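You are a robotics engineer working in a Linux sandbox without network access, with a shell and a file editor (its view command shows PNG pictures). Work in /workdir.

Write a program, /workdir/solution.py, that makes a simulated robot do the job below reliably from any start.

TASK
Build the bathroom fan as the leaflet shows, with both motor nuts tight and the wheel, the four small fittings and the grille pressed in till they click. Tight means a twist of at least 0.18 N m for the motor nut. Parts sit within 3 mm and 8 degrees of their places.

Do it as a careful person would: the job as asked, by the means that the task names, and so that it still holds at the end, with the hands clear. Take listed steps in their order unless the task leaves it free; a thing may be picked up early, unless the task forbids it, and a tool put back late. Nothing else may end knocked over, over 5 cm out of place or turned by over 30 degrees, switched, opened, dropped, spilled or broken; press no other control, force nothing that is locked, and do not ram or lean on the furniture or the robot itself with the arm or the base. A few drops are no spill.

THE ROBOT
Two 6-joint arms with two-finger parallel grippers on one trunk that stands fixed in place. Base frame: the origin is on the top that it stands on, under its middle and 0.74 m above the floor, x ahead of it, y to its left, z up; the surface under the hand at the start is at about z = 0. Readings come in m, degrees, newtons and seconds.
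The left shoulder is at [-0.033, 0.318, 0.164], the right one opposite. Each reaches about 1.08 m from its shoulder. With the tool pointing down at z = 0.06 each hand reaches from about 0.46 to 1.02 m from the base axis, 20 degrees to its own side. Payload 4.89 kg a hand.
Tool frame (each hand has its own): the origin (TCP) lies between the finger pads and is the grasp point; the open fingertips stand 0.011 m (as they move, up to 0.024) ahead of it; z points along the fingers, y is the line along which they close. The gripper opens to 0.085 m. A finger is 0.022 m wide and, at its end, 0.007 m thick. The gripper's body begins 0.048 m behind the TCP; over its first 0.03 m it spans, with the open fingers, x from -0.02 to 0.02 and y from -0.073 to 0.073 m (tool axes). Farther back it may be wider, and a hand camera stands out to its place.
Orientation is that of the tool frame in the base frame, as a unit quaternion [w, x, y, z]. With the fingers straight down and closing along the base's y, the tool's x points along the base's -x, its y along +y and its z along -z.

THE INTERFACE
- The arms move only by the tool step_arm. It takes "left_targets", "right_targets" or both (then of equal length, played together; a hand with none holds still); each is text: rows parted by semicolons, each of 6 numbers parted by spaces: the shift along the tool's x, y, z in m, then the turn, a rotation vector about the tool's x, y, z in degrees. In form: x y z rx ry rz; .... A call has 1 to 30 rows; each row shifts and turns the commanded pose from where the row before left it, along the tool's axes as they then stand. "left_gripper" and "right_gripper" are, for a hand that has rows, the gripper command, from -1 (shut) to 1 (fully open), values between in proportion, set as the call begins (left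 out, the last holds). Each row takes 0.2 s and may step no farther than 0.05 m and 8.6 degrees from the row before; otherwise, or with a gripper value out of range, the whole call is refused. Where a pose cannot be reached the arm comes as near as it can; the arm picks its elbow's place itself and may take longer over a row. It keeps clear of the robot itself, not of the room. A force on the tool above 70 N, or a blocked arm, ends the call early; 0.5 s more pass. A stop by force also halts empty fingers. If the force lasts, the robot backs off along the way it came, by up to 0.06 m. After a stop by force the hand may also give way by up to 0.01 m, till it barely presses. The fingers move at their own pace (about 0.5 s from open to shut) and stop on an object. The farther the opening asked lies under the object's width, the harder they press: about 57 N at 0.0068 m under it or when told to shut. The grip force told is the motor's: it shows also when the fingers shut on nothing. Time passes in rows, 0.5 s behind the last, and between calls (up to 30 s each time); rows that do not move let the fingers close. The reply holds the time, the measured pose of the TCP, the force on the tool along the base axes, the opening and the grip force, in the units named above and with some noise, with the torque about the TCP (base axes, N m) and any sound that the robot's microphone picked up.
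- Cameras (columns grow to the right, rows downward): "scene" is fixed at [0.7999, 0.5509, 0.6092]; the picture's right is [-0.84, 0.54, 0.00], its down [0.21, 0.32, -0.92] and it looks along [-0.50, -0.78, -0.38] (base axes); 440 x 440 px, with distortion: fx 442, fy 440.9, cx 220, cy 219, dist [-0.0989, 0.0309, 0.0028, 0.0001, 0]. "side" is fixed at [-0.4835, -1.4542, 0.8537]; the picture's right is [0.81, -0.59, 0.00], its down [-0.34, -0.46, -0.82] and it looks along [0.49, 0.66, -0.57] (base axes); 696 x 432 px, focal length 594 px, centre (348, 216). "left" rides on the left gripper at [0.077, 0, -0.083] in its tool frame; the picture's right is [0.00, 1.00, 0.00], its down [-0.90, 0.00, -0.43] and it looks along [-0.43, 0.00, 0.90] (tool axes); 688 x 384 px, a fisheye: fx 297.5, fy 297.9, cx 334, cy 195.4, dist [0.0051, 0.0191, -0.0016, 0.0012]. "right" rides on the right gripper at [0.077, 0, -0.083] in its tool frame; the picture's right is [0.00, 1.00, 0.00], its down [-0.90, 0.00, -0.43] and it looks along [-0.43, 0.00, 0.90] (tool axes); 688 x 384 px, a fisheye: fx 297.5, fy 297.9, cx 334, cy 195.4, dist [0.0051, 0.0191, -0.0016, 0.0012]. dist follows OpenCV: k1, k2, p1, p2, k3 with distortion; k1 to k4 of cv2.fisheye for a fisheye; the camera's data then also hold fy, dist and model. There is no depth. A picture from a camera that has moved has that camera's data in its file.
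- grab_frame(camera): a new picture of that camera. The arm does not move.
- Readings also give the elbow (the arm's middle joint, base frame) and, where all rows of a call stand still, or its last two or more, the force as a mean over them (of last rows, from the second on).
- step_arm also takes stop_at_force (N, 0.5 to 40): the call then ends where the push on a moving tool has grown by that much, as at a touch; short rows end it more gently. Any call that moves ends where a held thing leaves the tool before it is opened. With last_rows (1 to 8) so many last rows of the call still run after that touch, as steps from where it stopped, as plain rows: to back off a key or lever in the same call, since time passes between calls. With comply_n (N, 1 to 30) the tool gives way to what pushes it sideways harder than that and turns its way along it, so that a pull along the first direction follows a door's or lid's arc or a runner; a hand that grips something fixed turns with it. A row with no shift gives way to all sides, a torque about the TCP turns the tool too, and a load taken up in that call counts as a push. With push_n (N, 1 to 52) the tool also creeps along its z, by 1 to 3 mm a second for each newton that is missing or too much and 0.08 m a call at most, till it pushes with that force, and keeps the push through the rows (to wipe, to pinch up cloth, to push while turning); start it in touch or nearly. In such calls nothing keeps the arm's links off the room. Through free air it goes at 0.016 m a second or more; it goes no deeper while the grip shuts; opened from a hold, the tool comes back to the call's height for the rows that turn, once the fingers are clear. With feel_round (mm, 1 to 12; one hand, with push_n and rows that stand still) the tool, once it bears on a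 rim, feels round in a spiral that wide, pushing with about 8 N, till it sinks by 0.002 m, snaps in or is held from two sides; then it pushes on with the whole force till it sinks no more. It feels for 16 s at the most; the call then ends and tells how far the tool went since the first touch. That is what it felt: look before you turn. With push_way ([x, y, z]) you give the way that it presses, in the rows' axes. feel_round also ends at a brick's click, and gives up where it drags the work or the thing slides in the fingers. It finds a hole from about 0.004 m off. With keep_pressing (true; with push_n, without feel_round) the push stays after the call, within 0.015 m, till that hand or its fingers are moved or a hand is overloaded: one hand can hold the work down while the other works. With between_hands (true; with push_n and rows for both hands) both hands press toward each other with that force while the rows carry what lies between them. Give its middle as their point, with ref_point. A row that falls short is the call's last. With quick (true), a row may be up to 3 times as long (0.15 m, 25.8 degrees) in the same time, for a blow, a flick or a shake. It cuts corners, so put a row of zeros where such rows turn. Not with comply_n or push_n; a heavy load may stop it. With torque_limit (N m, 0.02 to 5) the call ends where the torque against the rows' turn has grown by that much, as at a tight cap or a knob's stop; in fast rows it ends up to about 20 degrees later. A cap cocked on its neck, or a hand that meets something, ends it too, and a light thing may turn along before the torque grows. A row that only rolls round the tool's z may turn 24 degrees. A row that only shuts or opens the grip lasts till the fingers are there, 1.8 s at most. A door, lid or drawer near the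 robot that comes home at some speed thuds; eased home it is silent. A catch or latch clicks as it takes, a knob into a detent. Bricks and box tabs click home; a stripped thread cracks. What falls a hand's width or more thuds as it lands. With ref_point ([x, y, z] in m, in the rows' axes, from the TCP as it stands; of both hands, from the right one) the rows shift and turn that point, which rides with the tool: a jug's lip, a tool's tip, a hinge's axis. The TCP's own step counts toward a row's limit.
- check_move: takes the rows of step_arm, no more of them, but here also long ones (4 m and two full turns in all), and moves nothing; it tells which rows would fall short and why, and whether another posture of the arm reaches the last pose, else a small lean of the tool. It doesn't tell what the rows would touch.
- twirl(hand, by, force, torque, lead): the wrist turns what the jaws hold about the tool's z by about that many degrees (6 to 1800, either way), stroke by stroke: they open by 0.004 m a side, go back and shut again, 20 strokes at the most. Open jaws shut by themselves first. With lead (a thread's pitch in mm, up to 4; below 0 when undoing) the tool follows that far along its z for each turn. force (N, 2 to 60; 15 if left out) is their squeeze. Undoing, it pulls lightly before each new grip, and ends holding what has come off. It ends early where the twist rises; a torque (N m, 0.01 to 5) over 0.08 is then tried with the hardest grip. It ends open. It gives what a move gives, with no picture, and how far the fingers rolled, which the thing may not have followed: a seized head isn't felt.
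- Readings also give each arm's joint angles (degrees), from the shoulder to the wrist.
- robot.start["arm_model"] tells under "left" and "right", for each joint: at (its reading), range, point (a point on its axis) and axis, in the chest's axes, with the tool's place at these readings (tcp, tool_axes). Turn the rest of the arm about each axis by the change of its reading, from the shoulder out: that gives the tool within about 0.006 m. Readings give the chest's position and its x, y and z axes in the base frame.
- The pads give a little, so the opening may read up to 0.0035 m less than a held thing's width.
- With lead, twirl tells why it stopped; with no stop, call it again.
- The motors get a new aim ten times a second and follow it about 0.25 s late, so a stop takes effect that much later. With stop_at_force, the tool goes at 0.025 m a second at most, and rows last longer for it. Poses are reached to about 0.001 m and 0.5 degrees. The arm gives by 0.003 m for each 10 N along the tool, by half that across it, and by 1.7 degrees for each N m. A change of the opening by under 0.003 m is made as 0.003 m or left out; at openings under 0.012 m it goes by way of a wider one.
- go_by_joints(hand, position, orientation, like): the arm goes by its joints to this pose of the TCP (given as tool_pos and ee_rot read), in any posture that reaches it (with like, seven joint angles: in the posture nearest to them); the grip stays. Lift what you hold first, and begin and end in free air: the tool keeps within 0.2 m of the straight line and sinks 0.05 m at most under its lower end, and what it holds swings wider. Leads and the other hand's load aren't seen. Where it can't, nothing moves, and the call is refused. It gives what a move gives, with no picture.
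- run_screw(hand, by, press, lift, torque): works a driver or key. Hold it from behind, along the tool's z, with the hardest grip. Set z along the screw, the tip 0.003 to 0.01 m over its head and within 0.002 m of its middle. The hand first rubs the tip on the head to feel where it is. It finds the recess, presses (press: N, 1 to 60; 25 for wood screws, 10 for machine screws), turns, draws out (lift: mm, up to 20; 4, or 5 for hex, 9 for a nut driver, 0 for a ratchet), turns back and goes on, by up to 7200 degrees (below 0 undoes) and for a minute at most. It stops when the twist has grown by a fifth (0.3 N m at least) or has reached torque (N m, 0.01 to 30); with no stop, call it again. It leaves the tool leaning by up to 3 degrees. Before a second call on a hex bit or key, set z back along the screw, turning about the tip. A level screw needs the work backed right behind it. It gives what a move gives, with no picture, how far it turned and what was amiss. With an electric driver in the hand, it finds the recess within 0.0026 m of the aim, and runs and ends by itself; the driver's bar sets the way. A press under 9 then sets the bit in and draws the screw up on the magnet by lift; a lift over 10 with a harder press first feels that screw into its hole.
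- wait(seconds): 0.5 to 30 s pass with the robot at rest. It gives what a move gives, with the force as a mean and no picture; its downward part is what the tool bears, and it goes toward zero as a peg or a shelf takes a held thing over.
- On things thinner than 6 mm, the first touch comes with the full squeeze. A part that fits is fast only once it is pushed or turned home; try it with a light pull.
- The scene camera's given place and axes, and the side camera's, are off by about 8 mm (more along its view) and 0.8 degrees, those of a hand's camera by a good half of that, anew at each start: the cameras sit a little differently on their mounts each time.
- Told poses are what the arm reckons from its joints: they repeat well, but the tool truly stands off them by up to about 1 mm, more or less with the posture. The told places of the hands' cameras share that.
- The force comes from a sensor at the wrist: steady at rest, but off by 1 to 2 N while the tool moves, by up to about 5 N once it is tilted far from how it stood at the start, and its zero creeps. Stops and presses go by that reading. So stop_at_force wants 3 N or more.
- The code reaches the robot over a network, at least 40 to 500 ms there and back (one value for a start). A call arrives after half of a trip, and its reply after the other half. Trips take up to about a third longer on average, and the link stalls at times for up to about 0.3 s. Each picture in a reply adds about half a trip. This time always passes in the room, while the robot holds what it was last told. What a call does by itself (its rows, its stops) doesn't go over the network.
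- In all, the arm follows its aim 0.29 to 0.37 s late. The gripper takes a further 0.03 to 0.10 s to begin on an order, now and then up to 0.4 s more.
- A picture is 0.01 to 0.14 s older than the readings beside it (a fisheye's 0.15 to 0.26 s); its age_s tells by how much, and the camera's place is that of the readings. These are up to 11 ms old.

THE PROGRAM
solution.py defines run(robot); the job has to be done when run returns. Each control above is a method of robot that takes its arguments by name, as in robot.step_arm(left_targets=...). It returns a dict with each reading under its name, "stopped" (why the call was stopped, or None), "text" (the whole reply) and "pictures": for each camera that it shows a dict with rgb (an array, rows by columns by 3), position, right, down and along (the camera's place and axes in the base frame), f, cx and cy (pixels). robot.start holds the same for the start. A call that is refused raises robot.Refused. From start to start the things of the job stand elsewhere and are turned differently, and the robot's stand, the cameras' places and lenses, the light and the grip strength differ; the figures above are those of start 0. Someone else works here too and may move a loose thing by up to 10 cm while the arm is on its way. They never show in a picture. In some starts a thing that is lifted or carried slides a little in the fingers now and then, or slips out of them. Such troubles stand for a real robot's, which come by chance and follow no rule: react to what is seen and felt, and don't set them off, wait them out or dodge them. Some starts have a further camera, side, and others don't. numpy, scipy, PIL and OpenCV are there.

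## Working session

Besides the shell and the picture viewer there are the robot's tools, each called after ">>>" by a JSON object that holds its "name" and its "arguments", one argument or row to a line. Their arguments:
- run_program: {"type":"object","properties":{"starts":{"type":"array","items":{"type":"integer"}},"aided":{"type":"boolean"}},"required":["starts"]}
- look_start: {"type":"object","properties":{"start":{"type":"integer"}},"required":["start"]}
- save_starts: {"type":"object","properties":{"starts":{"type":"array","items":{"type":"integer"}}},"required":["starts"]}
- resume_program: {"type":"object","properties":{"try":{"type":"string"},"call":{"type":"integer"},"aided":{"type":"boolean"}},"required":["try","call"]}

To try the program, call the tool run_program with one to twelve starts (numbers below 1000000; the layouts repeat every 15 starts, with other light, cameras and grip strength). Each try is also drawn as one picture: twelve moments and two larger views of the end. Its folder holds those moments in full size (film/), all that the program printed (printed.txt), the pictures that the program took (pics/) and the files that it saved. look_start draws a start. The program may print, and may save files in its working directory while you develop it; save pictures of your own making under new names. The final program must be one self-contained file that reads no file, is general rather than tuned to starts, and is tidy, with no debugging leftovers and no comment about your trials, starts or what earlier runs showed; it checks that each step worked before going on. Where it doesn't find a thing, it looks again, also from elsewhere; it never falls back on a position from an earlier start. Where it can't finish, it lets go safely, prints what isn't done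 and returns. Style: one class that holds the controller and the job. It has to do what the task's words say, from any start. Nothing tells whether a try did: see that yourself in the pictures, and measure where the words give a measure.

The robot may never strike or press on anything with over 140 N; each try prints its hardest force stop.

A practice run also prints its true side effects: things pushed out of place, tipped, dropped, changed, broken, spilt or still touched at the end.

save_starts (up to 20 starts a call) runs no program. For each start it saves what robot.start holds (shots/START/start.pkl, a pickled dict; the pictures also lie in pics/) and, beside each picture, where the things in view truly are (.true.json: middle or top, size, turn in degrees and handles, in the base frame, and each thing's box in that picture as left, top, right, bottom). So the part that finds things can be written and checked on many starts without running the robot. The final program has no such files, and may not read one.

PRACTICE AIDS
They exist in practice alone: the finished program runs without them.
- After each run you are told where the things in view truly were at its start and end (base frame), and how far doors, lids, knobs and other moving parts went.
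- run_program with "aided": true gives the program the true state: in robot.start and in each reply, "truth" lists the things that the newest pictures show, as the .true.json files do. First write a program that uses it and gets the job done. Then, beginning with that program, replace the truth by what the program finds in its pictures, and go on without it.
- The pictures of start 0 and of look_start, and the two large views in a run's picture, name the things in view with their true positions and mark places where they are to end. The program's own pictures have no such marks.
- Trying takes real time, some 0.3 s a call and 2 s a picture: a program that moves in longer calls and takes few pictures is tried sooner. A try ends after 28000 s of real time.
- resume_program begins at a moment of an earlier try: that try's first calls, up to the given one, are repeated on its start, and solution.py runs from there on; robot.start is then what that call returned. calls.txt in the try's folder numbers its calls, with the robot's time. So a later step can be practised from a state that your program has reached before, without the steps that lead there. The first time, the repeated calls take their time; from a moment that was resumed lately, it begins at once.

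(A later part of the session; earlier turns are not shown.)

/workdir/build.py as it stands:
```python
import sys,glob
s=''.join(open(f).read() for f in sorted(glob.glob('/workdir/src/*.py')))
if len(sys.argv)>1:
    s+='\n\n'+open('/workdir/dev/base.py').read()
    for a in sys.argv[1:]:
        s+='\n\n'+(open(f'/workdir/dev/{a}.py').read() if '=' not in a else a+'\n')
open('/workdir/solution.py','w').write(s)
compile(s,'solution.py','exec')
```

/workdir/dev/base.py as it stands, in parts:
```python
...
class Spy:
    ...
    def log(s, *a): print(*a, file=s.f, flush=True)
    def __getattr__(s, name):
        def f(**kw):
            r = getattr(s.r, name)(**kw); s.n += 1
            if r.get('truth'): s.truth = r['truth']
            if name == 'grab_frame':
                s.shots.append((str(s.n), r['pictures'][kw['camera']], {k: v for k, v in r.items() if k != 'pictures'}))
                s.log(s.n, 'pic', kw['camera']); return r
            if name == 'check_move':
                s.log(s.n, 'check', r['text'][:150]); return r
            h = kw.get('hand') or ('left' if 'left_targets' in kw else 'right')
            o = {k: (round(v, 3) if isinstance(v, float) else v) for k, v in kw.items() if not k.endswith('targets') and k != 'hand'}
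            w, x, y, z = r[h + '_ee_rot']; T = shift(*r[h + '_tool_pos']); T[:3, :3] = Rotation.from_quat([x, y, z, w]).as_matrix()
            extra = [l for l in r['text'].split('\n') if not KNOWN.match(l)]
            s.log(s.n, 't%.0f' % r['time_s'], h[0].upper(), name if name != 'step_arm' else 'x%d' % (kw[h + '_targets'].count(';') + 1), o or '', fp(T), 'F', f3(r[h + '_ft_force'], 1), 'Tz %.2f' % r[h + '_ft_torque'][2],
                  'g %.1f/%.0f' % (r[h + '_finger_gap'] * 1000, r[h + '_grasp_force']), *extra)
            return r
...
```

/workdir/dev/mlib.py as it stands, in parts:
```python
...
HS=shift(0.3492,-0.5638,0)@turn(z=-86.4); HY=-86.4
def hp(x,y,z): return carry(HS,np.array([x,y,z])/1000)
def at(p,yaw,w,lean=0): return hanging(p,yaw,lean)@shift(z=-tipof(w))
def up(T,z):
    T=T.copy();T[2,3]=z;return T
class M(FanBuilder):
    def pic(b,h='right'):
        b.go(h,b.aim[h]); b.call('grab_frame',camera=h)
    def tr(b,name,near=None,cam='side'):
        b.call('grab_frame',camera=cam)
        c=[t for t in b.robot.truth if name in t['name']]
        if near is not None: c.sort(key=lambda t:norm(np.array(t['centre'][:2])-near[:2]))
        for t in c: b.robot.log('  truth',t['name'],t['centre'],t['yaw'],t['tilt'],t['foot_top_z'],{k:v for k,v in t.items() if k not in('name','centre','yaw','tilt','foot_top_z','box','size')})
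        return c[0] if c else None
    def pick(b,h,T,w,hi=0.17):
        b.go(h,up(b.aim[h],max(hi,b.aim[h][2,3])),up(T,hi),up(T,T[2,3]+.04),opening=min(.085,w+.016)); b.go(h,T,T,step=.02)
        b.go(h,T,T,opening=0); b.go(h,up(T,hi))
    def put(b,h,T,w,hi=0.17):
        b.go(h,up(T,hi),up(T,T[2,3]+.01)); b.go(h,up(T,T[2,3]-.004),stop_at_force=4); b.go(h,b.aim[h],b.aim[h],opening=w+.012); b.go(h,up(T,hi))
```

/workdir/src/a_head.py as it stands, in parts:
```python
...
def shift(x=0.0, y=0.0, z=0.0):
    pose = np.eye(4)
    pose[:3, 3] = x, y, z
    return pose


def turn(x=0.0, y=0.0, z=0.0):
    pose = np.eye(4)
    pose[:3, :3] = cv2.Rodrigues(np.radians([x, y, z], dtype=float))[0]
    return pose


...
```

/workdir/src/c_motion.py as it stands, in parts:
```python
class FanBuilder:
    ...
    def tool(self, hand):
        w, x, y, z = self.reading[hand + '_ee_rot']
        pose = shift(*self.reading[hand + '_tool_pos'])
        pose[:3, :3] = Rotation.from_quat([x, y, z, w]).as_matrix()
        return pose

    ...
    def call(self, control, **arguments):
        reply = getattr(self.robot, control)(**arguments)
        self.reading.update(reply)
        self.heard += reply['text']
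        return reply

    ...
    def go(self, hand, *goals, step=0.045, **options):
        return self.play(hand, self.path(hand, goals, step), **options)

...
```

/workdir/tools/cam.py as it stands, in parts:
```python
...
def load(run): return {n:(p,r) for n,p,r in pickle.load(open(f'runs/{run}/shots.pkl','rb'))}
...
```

View /workdir/view/a.png

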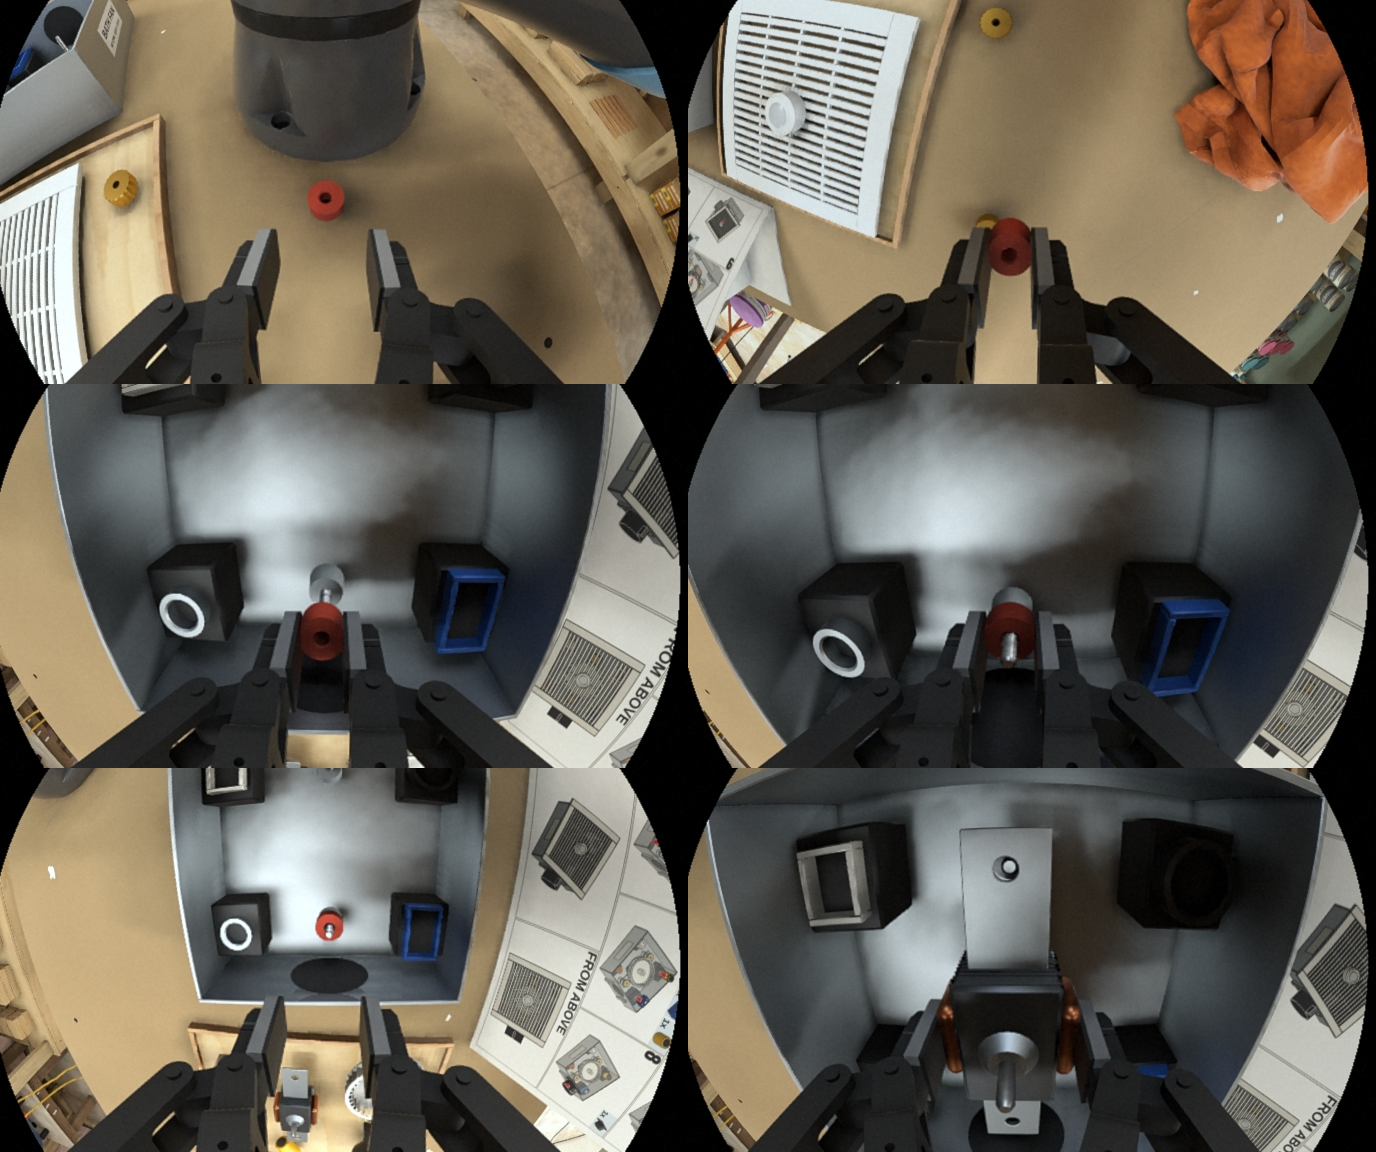

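```bash
cd /workdir && cat > dev/m2.py <<'E'
def main(r):
    b=M(r);H=hanging
    T=at((0.0825,-0.178,0.002),85,.022,30)@shift(x=.011); P=T@shift(z=-.06)
    b.go('right',H([0.35,-0.3,0.2],0),up(T@shift(z=-.15),.2),P,opening=.038); b.go('right',T,T,step=.02); b.go('right',T,T,opening=0.019)
    b.go('right',P,up(T@shift(z=-.15),.2))
    b.put('right',at((0.36,-0.08,0.002),50,.022,30)@shift(x=.011),.022,.12)
    b.go('right',H([0.36,-0.08,0.17],20)); t=b.tr('mount',np.array([.36,-.08]),'right')
    b.pick('right',at([*t['centre'][:2],0.003],20,.022),.022); yaw=HY+180
    b.go('right',H([0.35,-0.3,0.17],0),up(at(hp(-62,0,0),yaw,.022),.17),at(hp(-62,0,55),yaw,.022)); b.pic()
    b.go('right',at(hp(-62,0,15),yaw,.022),stop_at_force=8)
    b.go('right',b.aim['right'],b.aim['right'],opening=.032)
    b.go('right',up(b.aim['right'],.17)); b.tr('mount',None,'right')
    b.go('right',H([0.325,-0.855,0.17],-90))
    b.pick('right',at([0.3243,-0.8553,0.022],-90,.052),.052,.2)
    b.go('right',up(at(hp(0,0,0),HY,.052),.2),at(hp(0,0,16+30),HY,.052))
    b.go('right',at(hp(0,0,16),HY,.052),stop_at_force=12)
    b.go('right',b.aim['right'],b.aim['right'],opening=.066)
    b.go('right',up(b.aim['right'],.17)); b.pic(); b.tr('fan motor',None,'right')
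    b.go('right',H([0.4,-0.3,0.17],0),H([0.44,-0.08,0.17],0)); t=b.tr('nut',np.array([.44,-.08]),'right')
    b.pick('right',at([*t['centre'][:2],0.007],0,.026),.026); b.pic(); yaw=HY
    b.go('right',H([0.35,-0.3,0.17],0),up(at(hp(62,0,0),yaw,.026),.17),at(hp(62,0,62),yaw,.026)); b.pic()
    b.go('right',at(hp(62,0,35),yaw,.026),stop_at_force=5); b.pic(); b.tr('nut',hp(62,0,0),'right')
    for i in range(3):
        rep=b.call('twirl',hand='right',by=720,lead=1.0,torque=0.25); b.aim['right']=b.tool('right'); b.tr('nut',hp(62,0,0),'right')
E
python3 build.py mlib m2; sed -i 's/extra = \[l for l in/extra = [l.replace("the force on the tool changed by as much as was asked; the commanded pose now lies on the row\\x27s line, as far along as the tool got","TOUCH") for l in/; s/|truth)/|truth|stops so far)/' dev/base.py; python3 build.py mlib m2
```

```text
(no output)
```

>>> {"name": "resume_program", "arguments": {
  "try": "runs/010_start0",
  "call": 45,
  "aided": true
}}

```text
start 0: the program ran to its end; ended at 297 s after 54 calls; force stops 0; side effects: none; picture: runs/011_start0/film.png
truly, at the start (base frame, m): fan housing middle [0.35, -0.568, 0.041], turned -86.0 degrees; motor mount middle [0.095, -0.319, 0.006], turned -152.0 degrees; fan motor middle [0.325, -0.855, 0.038], turned -90.0 degrees; motor mount middle [0.083, -0.178, 0.006], turned 159.0 degrees; duct collar middle [0.44, -0.949, 0.051], turned -124.0 degrees; motor nut middle [0.265, -0.13, 0.008], turned -90.0 degrees; motor capacitor middle [0.308, -0.976, 0.019], turned -60.0 degrees; motor nut middle [0.233, -0.373, 0.014], turned 159.0 degrees; blower wheel middle [0.432, -0.825, 0.019], turned -90.0 degrees; fan grille middle [0.383, -0.3, 0.023], turned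 -90.0 degrees; fan receptacle middle [0.242, -0.805, 0.021], turned -90.0 degrees; cable gland middle [0.147, -0.971, 0.014], turned 29.0 degrees; humidity sensor middle [0.242, -0.97, 0.022], turned -90.0 degrees; orange crew t-shirt middle [0.192, 0.143, 0.044], its own corners (two of the hem, then the upper outer ends) [[0.098, 0.135, 0.003], [0.202, 0.162, 0.002], [0.111, 0.014, 0.012], [0.123, 0.202, 0.001]], the middle of its top edge [0.302, 0.111, 0.004], 12% lying open; fan parts board middle [0.35, -0.89, 0.006], turned -90.0 degrees; fan grille board middle [0.35, -0.3, 0.006], turned -90.0 degrees
truly, at the end (base frame, m): fan housing middle [0.348, -0.569, 0.041], turned -87.0 degrees; motor mount middle [0.352, -0.626, 0.026], turned 81.0 degrees; fan motor middle [0.348, -0.564, 0.04], turned -87.0 degrees; motor mount middle [0.344, -0.502, 0.026], turned -160.0 degrees; duct collar middle [0.44, -0.949, 0.051], turned -124.0 degrees; motor nut middle [0.265, -0.13, 0.008], turned -90.0 degrees; motor capacitor middle [0.306, -0.977, 0.019], turned -151.0 degrees; motor nut middle [0.352, -0.626, 0.043], turned 109.0 degrees; blower wheel middle [0.432, -0.825, 0.019], turned -90.0 degrees; fan grille middle [0.383, -0.3, 0.023], turned -90.0 degrees; fan receptacle middle [0.242, -0.805, 0.021], turned -90.0 degrees; cable gland middle [0.147, -0.971, 0.014], turned 29.0 degrees; humidity sensor middle [0.242, -0.97, 0.022], turned -90.0 degrees; fan leaflet middle [0.618, -0.555, 0.133], turned -89.0 degrees; fan parts board middle [0.35, -0.89, 0.006], turned -90.0 degrees; orange crew t-shirt middle [0.192, 0.143, 0.044], its own corners (two of the hem, then the upper outer ends) [[0.098, 0.135, 0.003], [0.202, 0.162, 0.002], [0.111, 0.014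, 0.012], [0.123, 0.202, 0.001]], the middle of its top edge [0.302, 0.111, 0.004], 12% lying open
```

```bash
cd /workdir && cat > tools/lg.sh <<'E'
#!/bin/bash
# usage: lg.sh run [from] [to] [width]
d=$(ls -d /workdir/runs/$1* | head -1)
grep -v " pic \| check " $d/log.txt | sed "s/z\[[-0. 1]* -1.00\]//; s/'right_gripper'/G/; s/'//g; s/stopped in row \([0-9]*\) (right hand)/STOP\1/" | sed -n "${2:-1},${3:-\$}p" | cut -c1-${4:-200}
E
chmod +x tools/lg.sh; tools/lg.sh 011 9 70 420 | grep -v "truth motor mount\|x1  "
```

```text
9 t84 R x8  [360.6 -80.4 170.5] yaw 20.0  F [0.4 -0.7 -1.3] Tz 0.00 g 33.9/0
11 t86 R x5 {G: -0.106} [359.8 -79.4 67.9] yaw 20.0  F [0.4 -0.6 -0.2] Tz 0.01 g 38.1/0
12 t88 R x3  [360.0 -79.1 27.8] yaw 20.0  F [1.3 -0.9 -0.3] Tz 0.02 g 38.1/0
13 t89 R x2 {G: -1.0} [360.0 -79.1 27.9] yaw 20.0  F [1.1 -0.4 0.6] Tz 0.02 g 18.4/56
14 t91 R x4  [360.0 -79.5 170.9] yaw 20.0  F [-0.2 -0.4 -0.9] Tz 0.00 g 18.4/56
15 t95 R x20  [344.2 -502.4 79.8] yaw -266.6  F [0.6 -0.6 -1.0] Tz 0.02 g 18.4/57
18 t98 R x1 {stop_at_force: 8} [344.7 -502.2 72.0] yaw -266.7  F [1.2 -0.8 -0.5] Tz -0.01 g 20.8/57 STOP1: TOUCH
19 t99 R x2 {G: -0.247} [344.7 -502.2 72.0] yaw -266.7  F [1.2 -0.7 -0.5] Tz -0.01 g 31.7/0
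20 t100 R x3  [344.1 -501.8 170.7] yaw -266.7  F [0.5 -0.2 -0.7] Tz -0.01 g 31.7/0
22 t106 R x23  [325.8 -854.2 171.6] yaw -89.8  F [0.8 -0.7 -0.2] Tz 0.01 g 31.7/0
23 t108 R x5 {G: 0.6} [325.0 -855.4 84.5] yaw -89.7  F [1.0 -0.3 -1.1] Tz 0.01 g 68.8/0
24 t109 R x4  [325.2 -854.9 44.8] yaw -89.7  F [0.1 -0.3 -0.2] Tz 0.00 g 68.8/0
25 t110 R x2 {G: -1.0} [325.1 -854.8 45.0] yaw -89.8  F [0.0 -0.5 -0.3] Tz 0.01 g 52.0/56
26 t112 R x4  [325.3 -854.4 201.7] yaw -89.8  F [0.2 -1.2 -4.5] Tz 0.01 g 52.0/56
27 t115 R x10  [348.6 -563.1 67.4] yaw -86.3  F [0.6 -0.7 -5.1] Tz 0.00 g 52.0/56
28 t117 R x1 {stop_at_force: 12} [349.1 -563.7 47.2] yaw -86.3  F [1.1 -1.6 -3.0] Tz 0.03 g 52.0/56 STOP1: TOUCH
29 t118 R x2 {G: 0.553} [349.1 -563.7 47.2] yaw -86.3  F [1.2 -1.2 -0.6] Tz 0.03 g 66.4/0
30 t119 R x3  [349.1 -562.9 169.7] yaw -86.3  F [0.2 -0.3 -0.4] Tz 0.01 g 66.4/0
  truth fan motor [0.349, -0.563, 0.04] -86.0 0 [0.008, 0.072] {}
34 t124 R x16  [440.2 -79.2 168.5] yaw 0.2  F [-0.4 -1.0 -0.8] Tz -0.01 g 66.4/0
  truth motor nut [0.44, -0.08, 0.008] -166.0 0 [0.0, 0.015] {}
  truth motor nut [0.265, -0.13, 0.008] -90.0 0 [0.0, 0.015] {}
36 t127 R x5 {G: -0.012} [440.3 -80.2 69.1] yaw 0.2  F [0.6 -0.3 -0.3] Tz -0.01 g 42.4/0
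37 t128 R x4  [439.9 -79.8 29.8] yaw 0.2  F [0.6 -0.5 -0.6] Tz 0.00 g 42.4/0
38 t130 R x2 {G: -1.0} [439.9 -79.8 29.8] yaw 0.2  F [1.0 -0.8 -0.4] Tz -0.01 g 25.3/56
39 t131 R x4  [440.1 -79.8 168.7] yaw 0.2  F [1.0 -1.4 -0.9] Tz 0.00 g 25.3/56
42 t137 R x19  [353.1 -625.8 86.1] yaw -86.6  F [0.9 -0.8 -1.4] Tz 0.00 g 25.3/56
45 t139 R x1 {stop_at_force: 5} [353.5 -626.1 72.6] yaw -86.4  F [-1.6 -0.8 -1.0] Tz -0.01 g 25.3/57 STOP1: TOUCH
  truth motor nut [0.353, -0.626, 0.052] 107.0 0 [0.044, 0.059] {}
  truth motor nut [0.265, -0.13, 0.008] -90.0 0 [0.0, 0.015] {}
49 t193 R twirl {by: 720, lead: 1.0, torque: 0.25} [353.5 -626.5 71.4] yaw -86.6 z[-0.02 -0.01 -1.00] F [0.4 -0.5 0.1] Tz 0.01 g 38.1/0 fingers rolled: 720.0 strokes: 6
  truth motor nut [0.353, -0.626, 0.047] 108.0 0 [0.039, 0.054] {}
  truth motor nut [0.265, -0.13, 0.008] -90.0 0 [0.0, 0.015] {}
51 t245 R twirl {by: 720, lead: 1.0, torque: 0.25} [352.7 -626.4 68.5] yaw -86.6 z[-0.02 -0.01 -1.00] F [-0.1 0.1 -0.3] Tz 0.01 g 38.1/0 fingers rolled: 720.0 strokes: 6
  truth motor nut [0.352, -0.626, 0.045] 108.0 0 [0.037, 0.052] {}
  truth motor nut [0.265, -0.13, 0.008] -90.0 0 [0.0, 0.015] {}
53 t297 R twirl {by: 720, lead: 1.0, torque: 0.25} [352.1 -626.1 66.7] yaw -86.5 z[-0.04 -0.01 -1.00] F [0.0 -1.1 -0.8] Tz 0.00 g 38.1/0 fingers rolled: 720.0 strokes: 6
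  truth motor nut [0.352, -0.626, 0.043] 109.0 0 [0.035, 0.05] {}
  truth motor nut [0.265, -0.13, 0.008] -90.0 0 [0.0, 0.015] {}
```

```bash
cd /workdir && cat > dev/m3.py <<'E'
def main(r):
    b=M(r);H=hanging
    global HS,HY
    HY=-86.9;HS=shift(0.3482,-0.5643,0)@turn(z=HY)
    T=at(hp(62,0,42),HY,.026); b.go('right',T,T)
    for i in range(3):
        rep=b.call('twirl',hand='right',by=720,lead=1.0,torque=0.25); b.aim['right']=b.tool('right'); b.tr('nut',hp(62,0,0),'right'); b.tr('housing',None,'right')
        r.log(rep['text'][-400:],[k for k in rep if not k.startswith(('left','right'))])
        if rep['stopped'] or rep.get('fingers rolled',720)<700: break
    b.go('right',up(b.aim['right'],.17)); b.pic()
    b.go('right',H([0.4,-0.3,0.17],0),H([0.265,-0.13,0.17],0))
    b.pick('right',at([.2645,-.1305,0.007],0,.026),.026); yaw=HY+180
    b.go('right',H([0.35,-0.3,0.17],0),up(at(hp(-62,0,0),yaw,.026),.17),at(hp(-62,0,62),yaw,.026)); b.pic()
    b.go('right',at(hp(-62,0,35),yaw,.026),stop_at_force=5); b.tr('nut',hp(-62,0,0),'right')
    b.go('right',b.aim['right'],b.aim['right'],push_n=8); b.tr('nut',hp(-62,0,0),'right')
    for i in range(3):
        rep=b.call('twirl',hand='right',by=1800,lead=1.0,torque=0.25); b.aim['right']=b.tool('right'); b.tr('nut',hp(-62,0,0),'right'); b.tr('housing',None,'right')
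        if rep['stopped'] or rep.get('fingers rolled',1800)<1700: break
    b.go('right',up(b.aim['right'],.17)); b.pic()
E
python3 build.py mlib m3
```

```text
(no output)
```

>>> {"name": "resume_program", "arguments": {
  "try": "runs/011_start0",
  "call": 99,
  "aided": true
}}

```text
start 0: the program ran to its end; ended at 411 s after 25 calls; force stops 0; side effects: none; picture: runs/012_start0/film.png
truly, at the start (base frame, m): fan housing middle [0.35, -0.568, 0.041], turned -86.0 degrees; motor mount middle [0.095, -0.319, 0.006], turned -152.0 degrees; fan motor middle [0.325, -0.855, 0.038], turned -90.0 degrees; motor mount middle [0.083, -0.178, 0.006], turned 159.0 degrees; duct collar middle [0.44, -0.949, 0.051], turned -124.0 degrees; motor nut middle [0.265, -0.13, 0.008], turned -90.0 degrees; motor capacitor middle [0.308, -0.976, 0.019], turned -60.0 degrees; motor nut middle [0.233, -0.373, 0.014], turned 159.0 degrees; blower wheel middle [0.432, -0.825, 0.019], turned -90.0 degrees; fan grille middle [0.383, -0.3, 0.023], turned -90.0 degrees; fan receptacle middle [0.242, -0.805, 0.021], turned -90.0 degrees; cable gland middle [0.147, -0.971, 0.014], turned 29.0 degrees; humidity sensor middle [0.242, -0.97, 0.022], turned -90.0 degrees; orange crew t-shirt middle [0.192, 0.143, 0.044], its own corners (two of the hem, then the upper outer ends) [[0.098, 0.135, 0.003], [0.202, 0.162, 0.002], [0.111, 0.014, 0.012], [0.123, 0.202, 0.001]], the middle of its top edge [0.302, 0.111, 0.004], 12% lying open; fan parts board middle [0.35, -0.89, 0.006], turned -90.0 degrees; fan grille board middle [0.35, -0.3, 0.006], turned -90.0 degrees
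truly, at the end (base frame, m): fan housing middle [0.348, -0.569, 0.041], turned -87.0 degrees; motor mount middle [0.352, -0.626, 0.026], turned 80.0 degrees; fan motor middle [0.348, -0.564, 0.04], turned -87.0 degrees; motor mount middle [0.344, -0.503, 0.026], turned -160.0 degrees; duct collar middle [0.44, -0.949, 0.051], turned -124.0 degrees; motor nut middle [0.345, -0.503, 0.045], turned -106.0 degrees; motor capacitor middle [0.306, -0.977, 0.019], turned -151.0 degrees; motor nut middle [0.352, -0.627, 0.042], turned -29.0 degrees; blower wheel middle [0.432, -0.825, 0.019], turned -90.0 degrees; fan grille middle [0.383, -0.3, 0.023], turned -90.0 degrees; fan receptacle middle [0.242, -0.805, 0.021], turned -90.0 degrees; cable gland middle [0.147, -0.971, 0.014], turned 29.0 degrees; humidity sensor middle [0.242, -0.97, 0.022], turned -90.0 degrees; fan grille board middle [0.35, -0.3, 0.006], turned -90.0 degrees; fan leaflet middle [0.618, -0.555, 0.133], turned -89.0 degrees; orange crew t-shirt middle [0.192, 0.143, 0.044], its own corners (two of the hem, then the upper outer ends) [[0.098, 0.135, 0.003], [0.202, 0.162, 0.002], [0.111, 0.014, 0.012], [0.123, 0.202, 0.001]], the middle of its top edge [0.302, 0.111, 0.004], 12% lying open
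```

```bash
cd /workdir; tail -2 runs/011_start0/calls.txt; tools/lg.sh 012 1 70 520 | grep -v "truth motor mount\|x1  "
```

```text
98 296.9 s twirl
99 297.0 s grab_frame
1 t298 R x2  [351.9 -625.5 65.8] yaw -87.0  F [-0.2 -0.5 -0.3] Tz 0.02 g 38.1/0
2 t322 R twirl {by: 720, lead: 1.0, torque: 0.25} [351.3 -626.3 66.0] yaw -42.6  F [1.0 -0.5 -1.1] Tz 0.02 g 38.1/0 fingers rolled: 121.0 strokes: 4 stopped: the twist at the wrist rose to the torque asked for
  truth motor nut [0.351, -0.626, 0.042] -29.0 0 [0.035, 0.05] {}
  truth motor nut [0.265, -0.13, 0.008] -90.0 0 [0.0, 0.015] {}
  truth fan housing [0.348, -0.569, 0.041] -87.0 0 [0.0, 0.082] {}
9, -0.51, -1.0]
right_ft_torque: [0.06, 0.14, 0.02]
right_finger_gap: 0.0381
right_grasp_force: 0.1
right_joint angles: [-57.1, -6.0, 0.0, 141.2, 135.2, 90.4, -14.4]
right_elbow: [0.042, -0.3789, 0.5872]
chest position: [0.0001, -0.0, 0.1638]
chest axes: [[1.0, 0.0, 0.0], [0.0, 1.0, 0.0], [0.0, 0.0, 1.0]]
fingers rolled: 121.0
strokes: 4
stopped: the twist at the wrist rose to the torque asked for [stopped, text, time_s, chest position, chest axes, fingers rolled, strokes, truth, pictures]
5 t324 R x3  [351.3 -626.3 170.0] yaw -42.6  F [-0.3 -1.0 -0.8] Tz 0.00 g 38.1/0
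8 t328 R x13  [266.9 -129.1 170.0] yaw -0.2  F [1.3 -1.0 -0.1] Tz 0.00 g 38.1/0
9 t330 R x5 {G: -0.012} [266.0 -130.0 71.5] yaw -0.2  F [0.0 -0.6 -1.1] Tz 0.02 g 41.9/0
10 t332 R x4  [266.5 -130.0 31.0] yaw -0.2  F [0.0 -0.5 -0.7] Tz 0.02 g 41.9/0
11 t333 R x2 {G: -1.0} [266.5 -130.0 31.0] yaw -0.2  F [0.8 -0.1 0.1] Tz 0.01 g 25.9/57
12 t335 R x4  [266.1 -130.2 170.0] yaw -0.2  F [0.1 -0.5 -1.4] Tz 0.01 g 25.9/56
13 t339 R x19  [345.3 -502.3 86.7] yaw -267.0  F [0.5 -0.6 -1.5] Tz 0.03 g 25.9/56
16 t342 R x1 {stop_at_force: 5} [345.3 -501.8 73.4] yaw -267.1  F [0.4 0.0 -3.1] Tz 0.01 g 25.9/57 STOP1: TOUCH
  truth motor nut [0.346, -0.504, 0.052] 4.0 0 [0.045, 0.06] {}
  truth motor nut [0.352, -0.627, 0.042] -29.0 0 [0.035, 0.05] {}
18 t343 R x2 {push_n: 8} [345.2 -501.9 72.1] yaw -267.0  F [-0.3 0.6 4.1] Tz 0.01 g 25.9/57
  truth motor nut [0.345, -0.503, 0.048] 4.0 0 [0.041, 0.056] {}
  truth motor nut [0.352, -0.627, 0.042] -29.0 0 [0.035, 0.05] {}
20 t409 R twirl {by: 1800, lead: 1.0, torque: 0.25} [344.7 -503.0 67.1] yaw -196.3  F [-0.8 -0.8 -1.1] Tz 0.01 g 38.7/0 fingers rolled: 1190.0 strokes: 7
  truth motor nut [0.345, -0.503, 0.045] -106.0 0 [0.038, 0.053] {}
  truth motor nut [0.352, -0.627, 0.042] -29.0 0 [0.035, 0.05] {}
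  truth fan housing [0.348, -0.569, 0.041] -87.0 0 [0.0, 0.082] {}
23 t410 R x3  [344.9 -503.2 170.7] yaw -196.3  F [0.1 -0.5 -1.7] Tz 0.00 g 38.7/0
```

```bash
cd /workdir
grep -n "440\|collar" tools/m_parts2.py | cut -c1-330; grep -n " 120\.\| 119\." runs/011_start0/calls.txt; cat > dev/m4.py <<'E'
def main(r):
    b=M(r);H=hanging
    global HS,HY
    HY=-86.3;HS=shift(0.3490,-0.5636,0)@turn(z=HY)
    def fit(name,src,syaw,w,grip,dst,dyaw,zfoot,zstart,hi=.17):
        r.log('==',name)
        b.pick('right',at([src[0],src[1],src[2]+grip/1000],syaw,w),w,hi); b.pic()
        T=lambda z:at(hp(*dst,z+grip),HY+dyaw,w)
        b.go('right',up(T(0),hi),T(zstart)); b.pic()
        b.go('right',T(zfoot-4),stop_at_force=8); b.pic(); b.tr(name,None,'right')
        for n in (20,45):
            b.go('right',*[b.aim['right']]*5,push_n=n); b.tr(name,None,'right')
        b.go('right',b.aim['right'],b.aim['right'],opening=w+.008)
        b.go('right',up(b.aim['right'],hi)); b.pic(); b.tr(name,None,'right')
    fit('wheel',(.4312,-.8255,.006),-60,.018,10,(0,0),0,50,80,.18)
    fit('gland',(.1467,-.9713,0),-70,.024,15,(60,-70),-90,38,56)
    fit('recept',(.2413,-.8055,.006),0,.024,17,(-60,-70),-90,38,56)
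    fit('sensor',(.2412,-.9703,.006),0,.036,17,(60,70),90,38,56)
    fit('collar',np.array([.4395,-.949,.006])+.0068*np.array([np.cos(np.radians(-124)),np.sin(np.radians(-124)),0]),-124,.007,76,(129.3,0),0,0,68,.24)
    b.go('right',H([.38,-.3,.24],-90))
    fit('fan grille',(.3823,-.3003,.006),-90,.04,17,(0,0),0,70,92,.2)
    b.tr('housing',None,'side');b.tr('housing',None,'scene')
E
python3 build.py mlib m4
```

```text
16:def collar(g):
18:pc=[S4['collar%d'%j][0] for j in (0,2,3)]+[S4[k][0] for k in('cap1','cap2','wheel0','wheel1','wheel2','motor1','motor2','sensor1')]
19:oc=run(collar,dict(x=439.5,y=-949,w=-124,f1=-17,fy=42,fz=76,cz=37,r=33,c1=21,t0=-7,t1=19,ty=3.5,tz=90,dr=30),pc,6)
75:75 119.3 s step_arm
76:76 120.2 s step_arm
77:77 120.3 s grab_frame
78:78 120.4 s grab_frame
```

```bash
cd /workdir && python3 build.py mlib m4
```

```text
(no output)
```

>>> {"name": "resume_program", "arguments": {
  "try": "runs/011_start0",
  "call": 78,
  "aided": true
}}

```text
start 0: the program ran to its end; ended at 274 s after 135 calls; force stops 0; side effects: none; picture: runs/013_start0/film.png
truly, at the start (base frame, m): fan housing middle [0.35, -0.568, 0.041], turned -86.0 degrees; motor mount middle [0.095, -0.319, 0.006], turned -152.0 degrees; fan motor middle [0.325, -0.855, 0.038], turned -90.0 degrees; motor mount middle [0.083, -0.178, 0.006], turned 159.0 degrees; duct collar middle [0.44, -0.949, 0.051], turned -124.0 degrees; motor nut middle [0.265, -0.13, 0.008], turned -90.0 degrees; motor capacitor middle [0.308, -0.976, 0.019], turned -60.0 degrees; motor nut middle [0.233, -0.373, 0.014], turned 159.0 degrees; blower wheel middle [0.432, -0.825, 0.019], turned -90.0 degrees; fan grille middle [0.383, -0.3, 0.023], turned -90.0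 degrees; fan receptacle middle [0.242, -0.805, 0.021], turned -90.0 degrees; cable gland middle [0.147, -0.971, 0.014], turned 29.0 degrees; humidity sensor middle [0.242, -0.97, 0.022], turned -90.0 degrees; orange crew t-shirt middle [0.192, 0.143, 0.044], its own corners (two of the hem, then the upper outer ends) [[0.098, 0.135, 0.003], [0.202, 0.162, 0.002], [0.111, 0.014, 0.012], [0.123, 0.202, 0.001]], the middle of its top edge [0.302, 0.111, 0.004], 12% lying open; fan parts board middle [0.35, -0.89, 0.006], turned -90.0 degrees; fan grille board middle [0.35, -0.3, 0.006], turned -90.0 degrees
truly, at the end (base frame, m): fan housing middle [0.349, -0.568, 0.041], turned -86.0 degrees; motor mount middle [0.353, -0.625, 0.026], turned 81.0 degrees; fan motor middle [0.349, -0.563, 0.04], turned -86.0 degrees; motor mount middle [0.345, -0.502, 0.026], turned -160.0 degrees; duct collar middle [0.362, -0.711, 0.023], turned 107.0 degrees; motor nut middle [0.265, -0.13, 0.008], turned -90.0 degrees; motor capacitor middle [0.306, -0.978, 0.019], turned -151.0 degrees; motor nut middle [0.44, -0.08, 0.008], turned -166.0 degrees; blower wheel middle [0.35, -0.564, 0.068], turned -111.0 degrees; fan grille middle [0.349, -0.563, 0.092], turned -86.0 degrees; fan receptacle middle [0.275, -0.508, 0.055], turned 94.0 degrees; cable gland middle [0.283, -0.628, 0.054], turned -70.0 degrees; humidity sensor middle [0.419, -0.62, 0.057], turned -86.0 degrees; fan leaflet middle [0.618, -0.555, 0.133], turned -89.0 degrees; fan grille board middle [0.35, -0.3, 0.006], turned -90.0 degrees; orange crew t-shirt middle [0.192, 0.143, 0.044], its own corners (two of the hem, then the upper outer ends) [[0.098, 0.135, 0.003], [0.202, 0.162, 0.002], [0.111, 0.014, 0.012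], [0.123, 0.202, 0.001]], the middle of its top edge [0.302, 0.111, 0.004], 12% lying open
```

```bash
cd /workdir; tools/lg.sh 013 1 170 260 | grep -v "x1  \|grille board" | awk '/==/{n=0} {n++; if(n==1||n>=4)print}'
```

```text
== wheel
3 t126 R x2 {G: -1.0} [431.7 -825.9 40.7] yaw -59.8  F [0.9 -1.0 -0.3] Tz 0.01 g 17.3/57
4 t128 R x4  [431.3 -825.7 179.7] yaw -59.8  F [0.5 -0.6 -1.6] Tz 0.00 g 17.3/57
7 t131 R x9  [349.3 -563.4 114.9] yaw -86.2  F [0.5 -0.6 -1.1] Tz 0.01 g 17.3/57
10 t134 R x1 {stop_at_force: 8} [349.1 -563.8 89.9] yaw -86.2  F [0.3 -0.8 1.4] Tz 0.00 g 17.3/56 STOP1: TOUCH
  truth blower wheel [0.349, -0.563, 0.068] -113.0 0 [0.055, 0.081] {}
14 t137 R x5 {push_n: 20} [349.6 -564.3 89.7] yaw -86.2  F [-2.2 2.5 18.7] Tz -0.02 g 16.8/56
  truth blower wheel [0.35, -0.564, 0.068] -113.0 0 [0.055, 0.081] {}
16 t139 R x5 {push_n: 45} [350.5 -565.0 84.3] yaw -86.4  F [-5.6 2.1 38.5] Tz -0.08 g 16.8/57
  truth blower wheel [0.35, -0.564, 0.068] -111.0 1 [0.054, 0.081] {}
18 t141 R x2 {G: -0.388} [350.5 -565.0 84.6] yaw -86.3  F [-0.2 -0.6 0.4] Tz 0.01 g 25.6/0
19 t143 R x3  [348.8 -564.2 165.7] yaw -86.3  F [1.3 -0.5 -0.7] Tz -0.02 g 25.6/0
  truth blower wheel [0.35, -0.564, 0.068] -111.0 0 [0.055, 0.081] {}
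== gland
25 t150 R x2 {G: -1.0} [146.1 -971.9 39.1] yaw -70.0  F [0.3 -0.8 0.8] Tz 0.00 g 24.3/57
26 t152 R x3  [146.3 -971.6 169.8] yaw -70.0  F [0.9 -0.1 -0.3] Tz 0.00 g 24.3/58
29 t156 R x15  [282.7 -627.3 94.8] yaw -176.4  F [0.3 -0.5 -0.4] Tz 0.01 g 24.3/57
32 t159 R x1 {stop_at_force: 8} [282.7 -628.0 80.5] yaw -176.3  F [0.9 -0.8 0.2] Tz 0.00 g 24.3/57 STOP1: TOUCH
  truth cable gland [0.283, -0.628, 0.055] -76.0 0 [0.041, 0.07] {}
36 t162 R x5 {push_n: 20} [283.2 -628.8 80.1] yaw -176.3  F [-2.1 4.5 19.9] Tz 0.02 g 24.3/57
  truth cable gland [0.283, -0.629, 0.055] -76.0 0 [0.041, 0.069] {}
38 t164 R x5 {push_n: 45} [283.3 -628.3 72.5] yaw -176.3  F [-4.4 8.5 35.4] Tz -0.08 g 24.0/56 heard: snap
  truth cable gland [0.283, -0.628, 0.054] -70.0 0 [0.04, 0.068] {}
40 t166 R x2 {G: -0.247} [283.3 -628.3 72.6] yaw -176.3  F [0.4 -0.7 -0.5] Tz 0.01 g 32.8/0
41 t167 R x3  [282.6 -627.5 157.7] yaw -176.3  F [0.8 -1.1 -1.4] Tz 0.00 g 32.8/0
  truth cable gland [0.283, -0.628, 0.054] -70.0 0 [0.04, 0.068] {}
== recept
47 t177 R x2 {G: -1.0} [241.6 -806.1 47.0] yaw 0.0  F [0.9 -0.2 -0.3] Tz 0.00 g 24.0/57
48 t179 R x3  [241.1 -806.5 169.9] yaw 0.0  F [1.6 -1.0 -1.4] Tz 0.01 g 24.0/57
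51 t185 R x24  [274.8 -508.0 97.3] yaw -176.0  F [0.5 -0.8 -0.3] Tz 0.02 g 24.0/57
54 t188 R x1 {stop_at_force: 8} [275.3 -508.3 80.9] yaw -175.9  F [2.5 -1.0 -2.7] Tz -0.01 g 24.0/57 heard: snap STOP1: TOUCH
  truth fan receptacle [0.275, -0.508, 0.055] 94.0 0 [0.04, 0.07] {}
58 t191 R x5 {push_n: 20} [275.3 -508.3 80.9] yaw -175.9  F [-3.9 5.8 19.5] Tz 0.03 g 24.0/56
  truth fan receptacle [0.275, -0.509, 0.055] 94.0 0 [0.04, 0.07] {}
60 t193 R x5 {push_n: 45} [275.4 -508.4 80.8] yaw -175.9  F [-9.6 11.0 45.9] Tz 0.04 g 24.0/57
  truth fan receptacle [0.275, -0.509, 0.055] 94.0 0 [0.04, 0.07] {}
62 t195 R x2 {G: -0.247} [275.3 -508.4 80.8] yaw -175.9  F [0.4 -1.0 -0.6] Tz 0.01 g 32.3/0
63 t196 R x2  [274.4 -508.2 154.1] yaw -175.9  F [0.1 -1.0 -0.1] Tz -0.01 g 32.3/0
  truth fan receptacle [0.275, -0.508, 0.055] 94.0 0 [0.04, 0.07] {}
== sensor
69 t207 R x2 {G: -1.0} [237.8 -969.9 45.2] yaw -0.6  F [-0.1 -0.5 -0.5] Tz 0.01 g 36.0/56
70 t208 R x3  [238.5 -970.0 169.1] yaw -0.6  F [0.3 -0.7 -0.8] Tz 0.00 g 36.0/56
73 t212 R x11  [422.4 -619.3 96.5] yaw 3.3  F [0.7 -0.5 0.1] Tz 0.01 g 36.0/56
76 t215 R x1 {stop_at_force: 8} [422.5 -619.9 88.0] yaw 3.3  F [1.2 -0.5 0.7] Tz 0.01 g 36.0/56 STOP1: TOUCH
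  truth humidity sensor [0.427, -0.619, 0.065] -86.0 0 [0.049, 0.081] {}
80 t218 R x5 {push_n: 20} [422.7 -619.9 87.8] yaw 3.4  F [-3.0 4.4 19.9] Tz 0.03 g 36.0/57
  truth humidity sensor [0.427, -0.62, 0.065] -86.0 0 [0.049, 0.081] {}
82 t220 R x5 {push_n: 45} [422.0 -620.0 86.4] yaw 3.6  F [-10.5 7.1 41.5] Tz 0.10 g 36.0/56
  truth humidity sensor [0.426, -0.62, 0.065] -86.0 4 [0.048, 0.081] {}
84 t222 R x2 {G: 0.035} [422.0 -620.0 86.3] yaw 3.6  F [-0.1 -0.5 0.2] Tz 0.02 g 44.5/0
85 t223 R x2  [422.8 -620.4 153.4] yaw 3.6  F [-0.4 -0.5 -0.5] Tz -0.01 g 44.5/0
  truth humidity sensor [0.418, -0.62, 0.057] -86.0 53 [0.039, 0.074] {}
== collar
91 t232 R x2 {G: -1.0} [434.6 -954.7 107.3] yaw -124.1  F [0.5 -1.0 0.2] Tz 0.01 g 8.0/57
92 t233 R x3  [434.2 -954.8 241.3] yaw -124.1  F [0.7 -0.1 -1.8] Tz 0.00 g 8.0/57
95 t237 R x9  [357.1 -695.1 181.0] yaw -86.6  F [-2.0 -5.1 27.2] Tz 0.00 g 8.0/57
98 t239 R x2 {stop_at_force: 8} [357.7 -695.8 178.8] yaw -86.6  F [0.9 -0.6 -1.4] Tz 0.02 g 8.0/57 STOP1: TOUCH
  truth duct collar [0.357, -0.684, 0.126] -87.0 6 [0.079, 0.173] {}
102 t242 R x5 {push_n: 20} [358.0 -698.1 178.0] yaw -86.6  F [-1.2 -2.5 18.5] Tz 0.03 g 8.0/57
  truth duct collar [0.357, -0.685, 0.124] -87.0 7 [0.077, 0.172] {}
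104 t244 R x5 {push_n: 45} [358.6 -703.2 172.6] yaw -86.6 z[0.00 -0.02 -1.00] F [0.2 -17.4 37.8] Tz 0.08 g 8.0/57
  truth duct collar [0.358, -0.688, 0.122] -86.0 13 [0.073, 0.17] {}
106 t246 R x2 {G: -0.647} [358.6 -703.3 172.5] yaw -86.6 z[0.00 -0.02 -1.00] F [0.4 -0.4 -0.9] Tz 0.02 g 14.7/0
107 t247 R x2  [357.7 -697.0 222.2] yaw -86.6  F [0.1 -0.3 -1.3] Tz 0.00 g 14.7/0
  truth duct collar [0.362, -0.711, 0.023] 112.0 94 [-0.002, 0.049] {}
111 t251 R x9  [380.0 -300.1 241.7] yaw -89.8  F [0.5 -0.7 -0.7] Tz 0.01 g 14.7/0
== fan grille
114 t256 R x2 {G: -1.0} [383.3 -299.5 47.6] yaw -89.8  F [0.2 -0.3 -0.7] Tz 0.00 g 40.0/56
115 t258 R x4  [381.9 -300.1 201.5] yaw -90.0  F [0.6 -0.8 -3.3] Tz 0.00 g 40.0/57
118 t261 R x8  [349.3 -563.8 133.1] yaw -86.2  F [-0.3 -0.4 -2.6] Tz 0.01 g 40.0/56
121 t264 R x1 {stop_at_force: 8} [349.1 -563.4 118.1] yaw -86.2  F [0.1 0.3 -2.9] Tz 0.00 g 40.0/56 STOP1: TOUCH
  truth fan grille [0.349, -0.564, 0.093] -86.0 0 [0.076, 0.11] {}
125 t267 R x5 {push_n: 20} [349.4 -563.5 117.8] yaw -86.2  F [-6.4 2.9 19.1] Tz 0.01 g 40.0/56
  truth fan grille [0.349, -0.564, 0.093] -86.0 0 [0.076, 0.109] {}
127 t269 R x5 {push_n: 45} [348.6 -563.2 116.7] yaw -86.2  F [-11.7 11.4 43.7] Tz -0.04 g 40.0/57 heard: snap
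  truth fan grille [0.349, -0.564, 0.092] -86.0 0 [0.075, 0.108] {}
129 t271 R x2 {G: 0.129} [348.5 -563.1 116.6] yaw -86.2  F [0.3 -0.4 -0.9] Tz 0.02 g 48.0/0
130 t272 R x2  [349.3 -562.7 183.4] yaw -86.2  F [0.2 0.0 -0.7] Tz 0.00 g 48.0/0
  truth fan grille [0.349, -0.563, 0.092] -86.0 0 [0.075, 0.108] {}
  truth fan housing [0.349, -0.568, 0.041] -86.0 0 [0.0, 0.082] {}
  truth fan housing [0.349, -0.568, 0.041] -86.0 0 [0.0, 0.082] {}
```

```bash
cd /workdir && grep -E "^(67|68|69|89|90|91) " runs/013_start0/log.txt | cut -c1-330; python3 - <<'E'
import pickle,cv2,numpy as np
S={n:p for n,p,r in pickle.load(open('runs/013_start0/shots.pkl','rb'))}
print(list(S))
ims=[S[k]['rgb'] for k in ('9','21','31','75','97','120')]
im=np.vstack([np.hstack(ims[i:i+2]) for i in (0,2,4)])
cv2.imwrite('view/a.png',(255*(im[:,:,::-1]/255.)**.75).astype(np.uint8))
E
```

```text
67 t203 R x25 {'right_gripper': 0.224} [238.6 -970.3 85.6] yaw -0.5 z[0.00 0.01 -1.00] F [0.1 -0.4 -0.8] Tz 0.00 g 52.5/0
68 t205 R x4  [237.8 -969.9 45.0] yaw -0.6 z[0.00 0.00 -1.00] F [0.4 -0.1 -0.2] Tz 0.01 g 52.5/0
69 t207 R x2 {'right_gripper': -1.0} [237.8 -969.9 45.2] yaw -0.6 z[0.00 0.00 -1.00] F [-0.1 -0.5 -0.5] Tz 0.01 g 36.0/56
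89 t229 R x21 {'right_gripper': -0.459} [434.3 -954.9 147.3] yaw -124.1 z[0.00 0.00 -1.00] F [0.6 -1.1 -0.6] Tz 0.02 g 22.4/0
90 t231 R x4  [434.6 -954.8 107.3] yaw -124.1 z[0.00 0.00 -1.00] F [0.9 -1.0 0.2] Tz 0.01 g 22.4/0
91 t232 R x2 {'right_gripper': -1.0} [434.6 -954.7 107.3] yaw -124.1 z[0.00 0.00 -1.00] F [0.5 -1.0 0.2] Tz 0.01 g 8.0/57
['6', '9', '12', '13', '15', '17', '21', '22', '28', '31', '34', '35', '37', '39', '43', '44', '50', '53', '56', '57', '59', '61', '65', '66', '72', '75', '78', '79', '81', '83', '87', '88', '94', '97', '100', '101', '103', '105', '109', '110', '117', '120', '123', '124', '126', '128', '132', '133', '134', '135']
```

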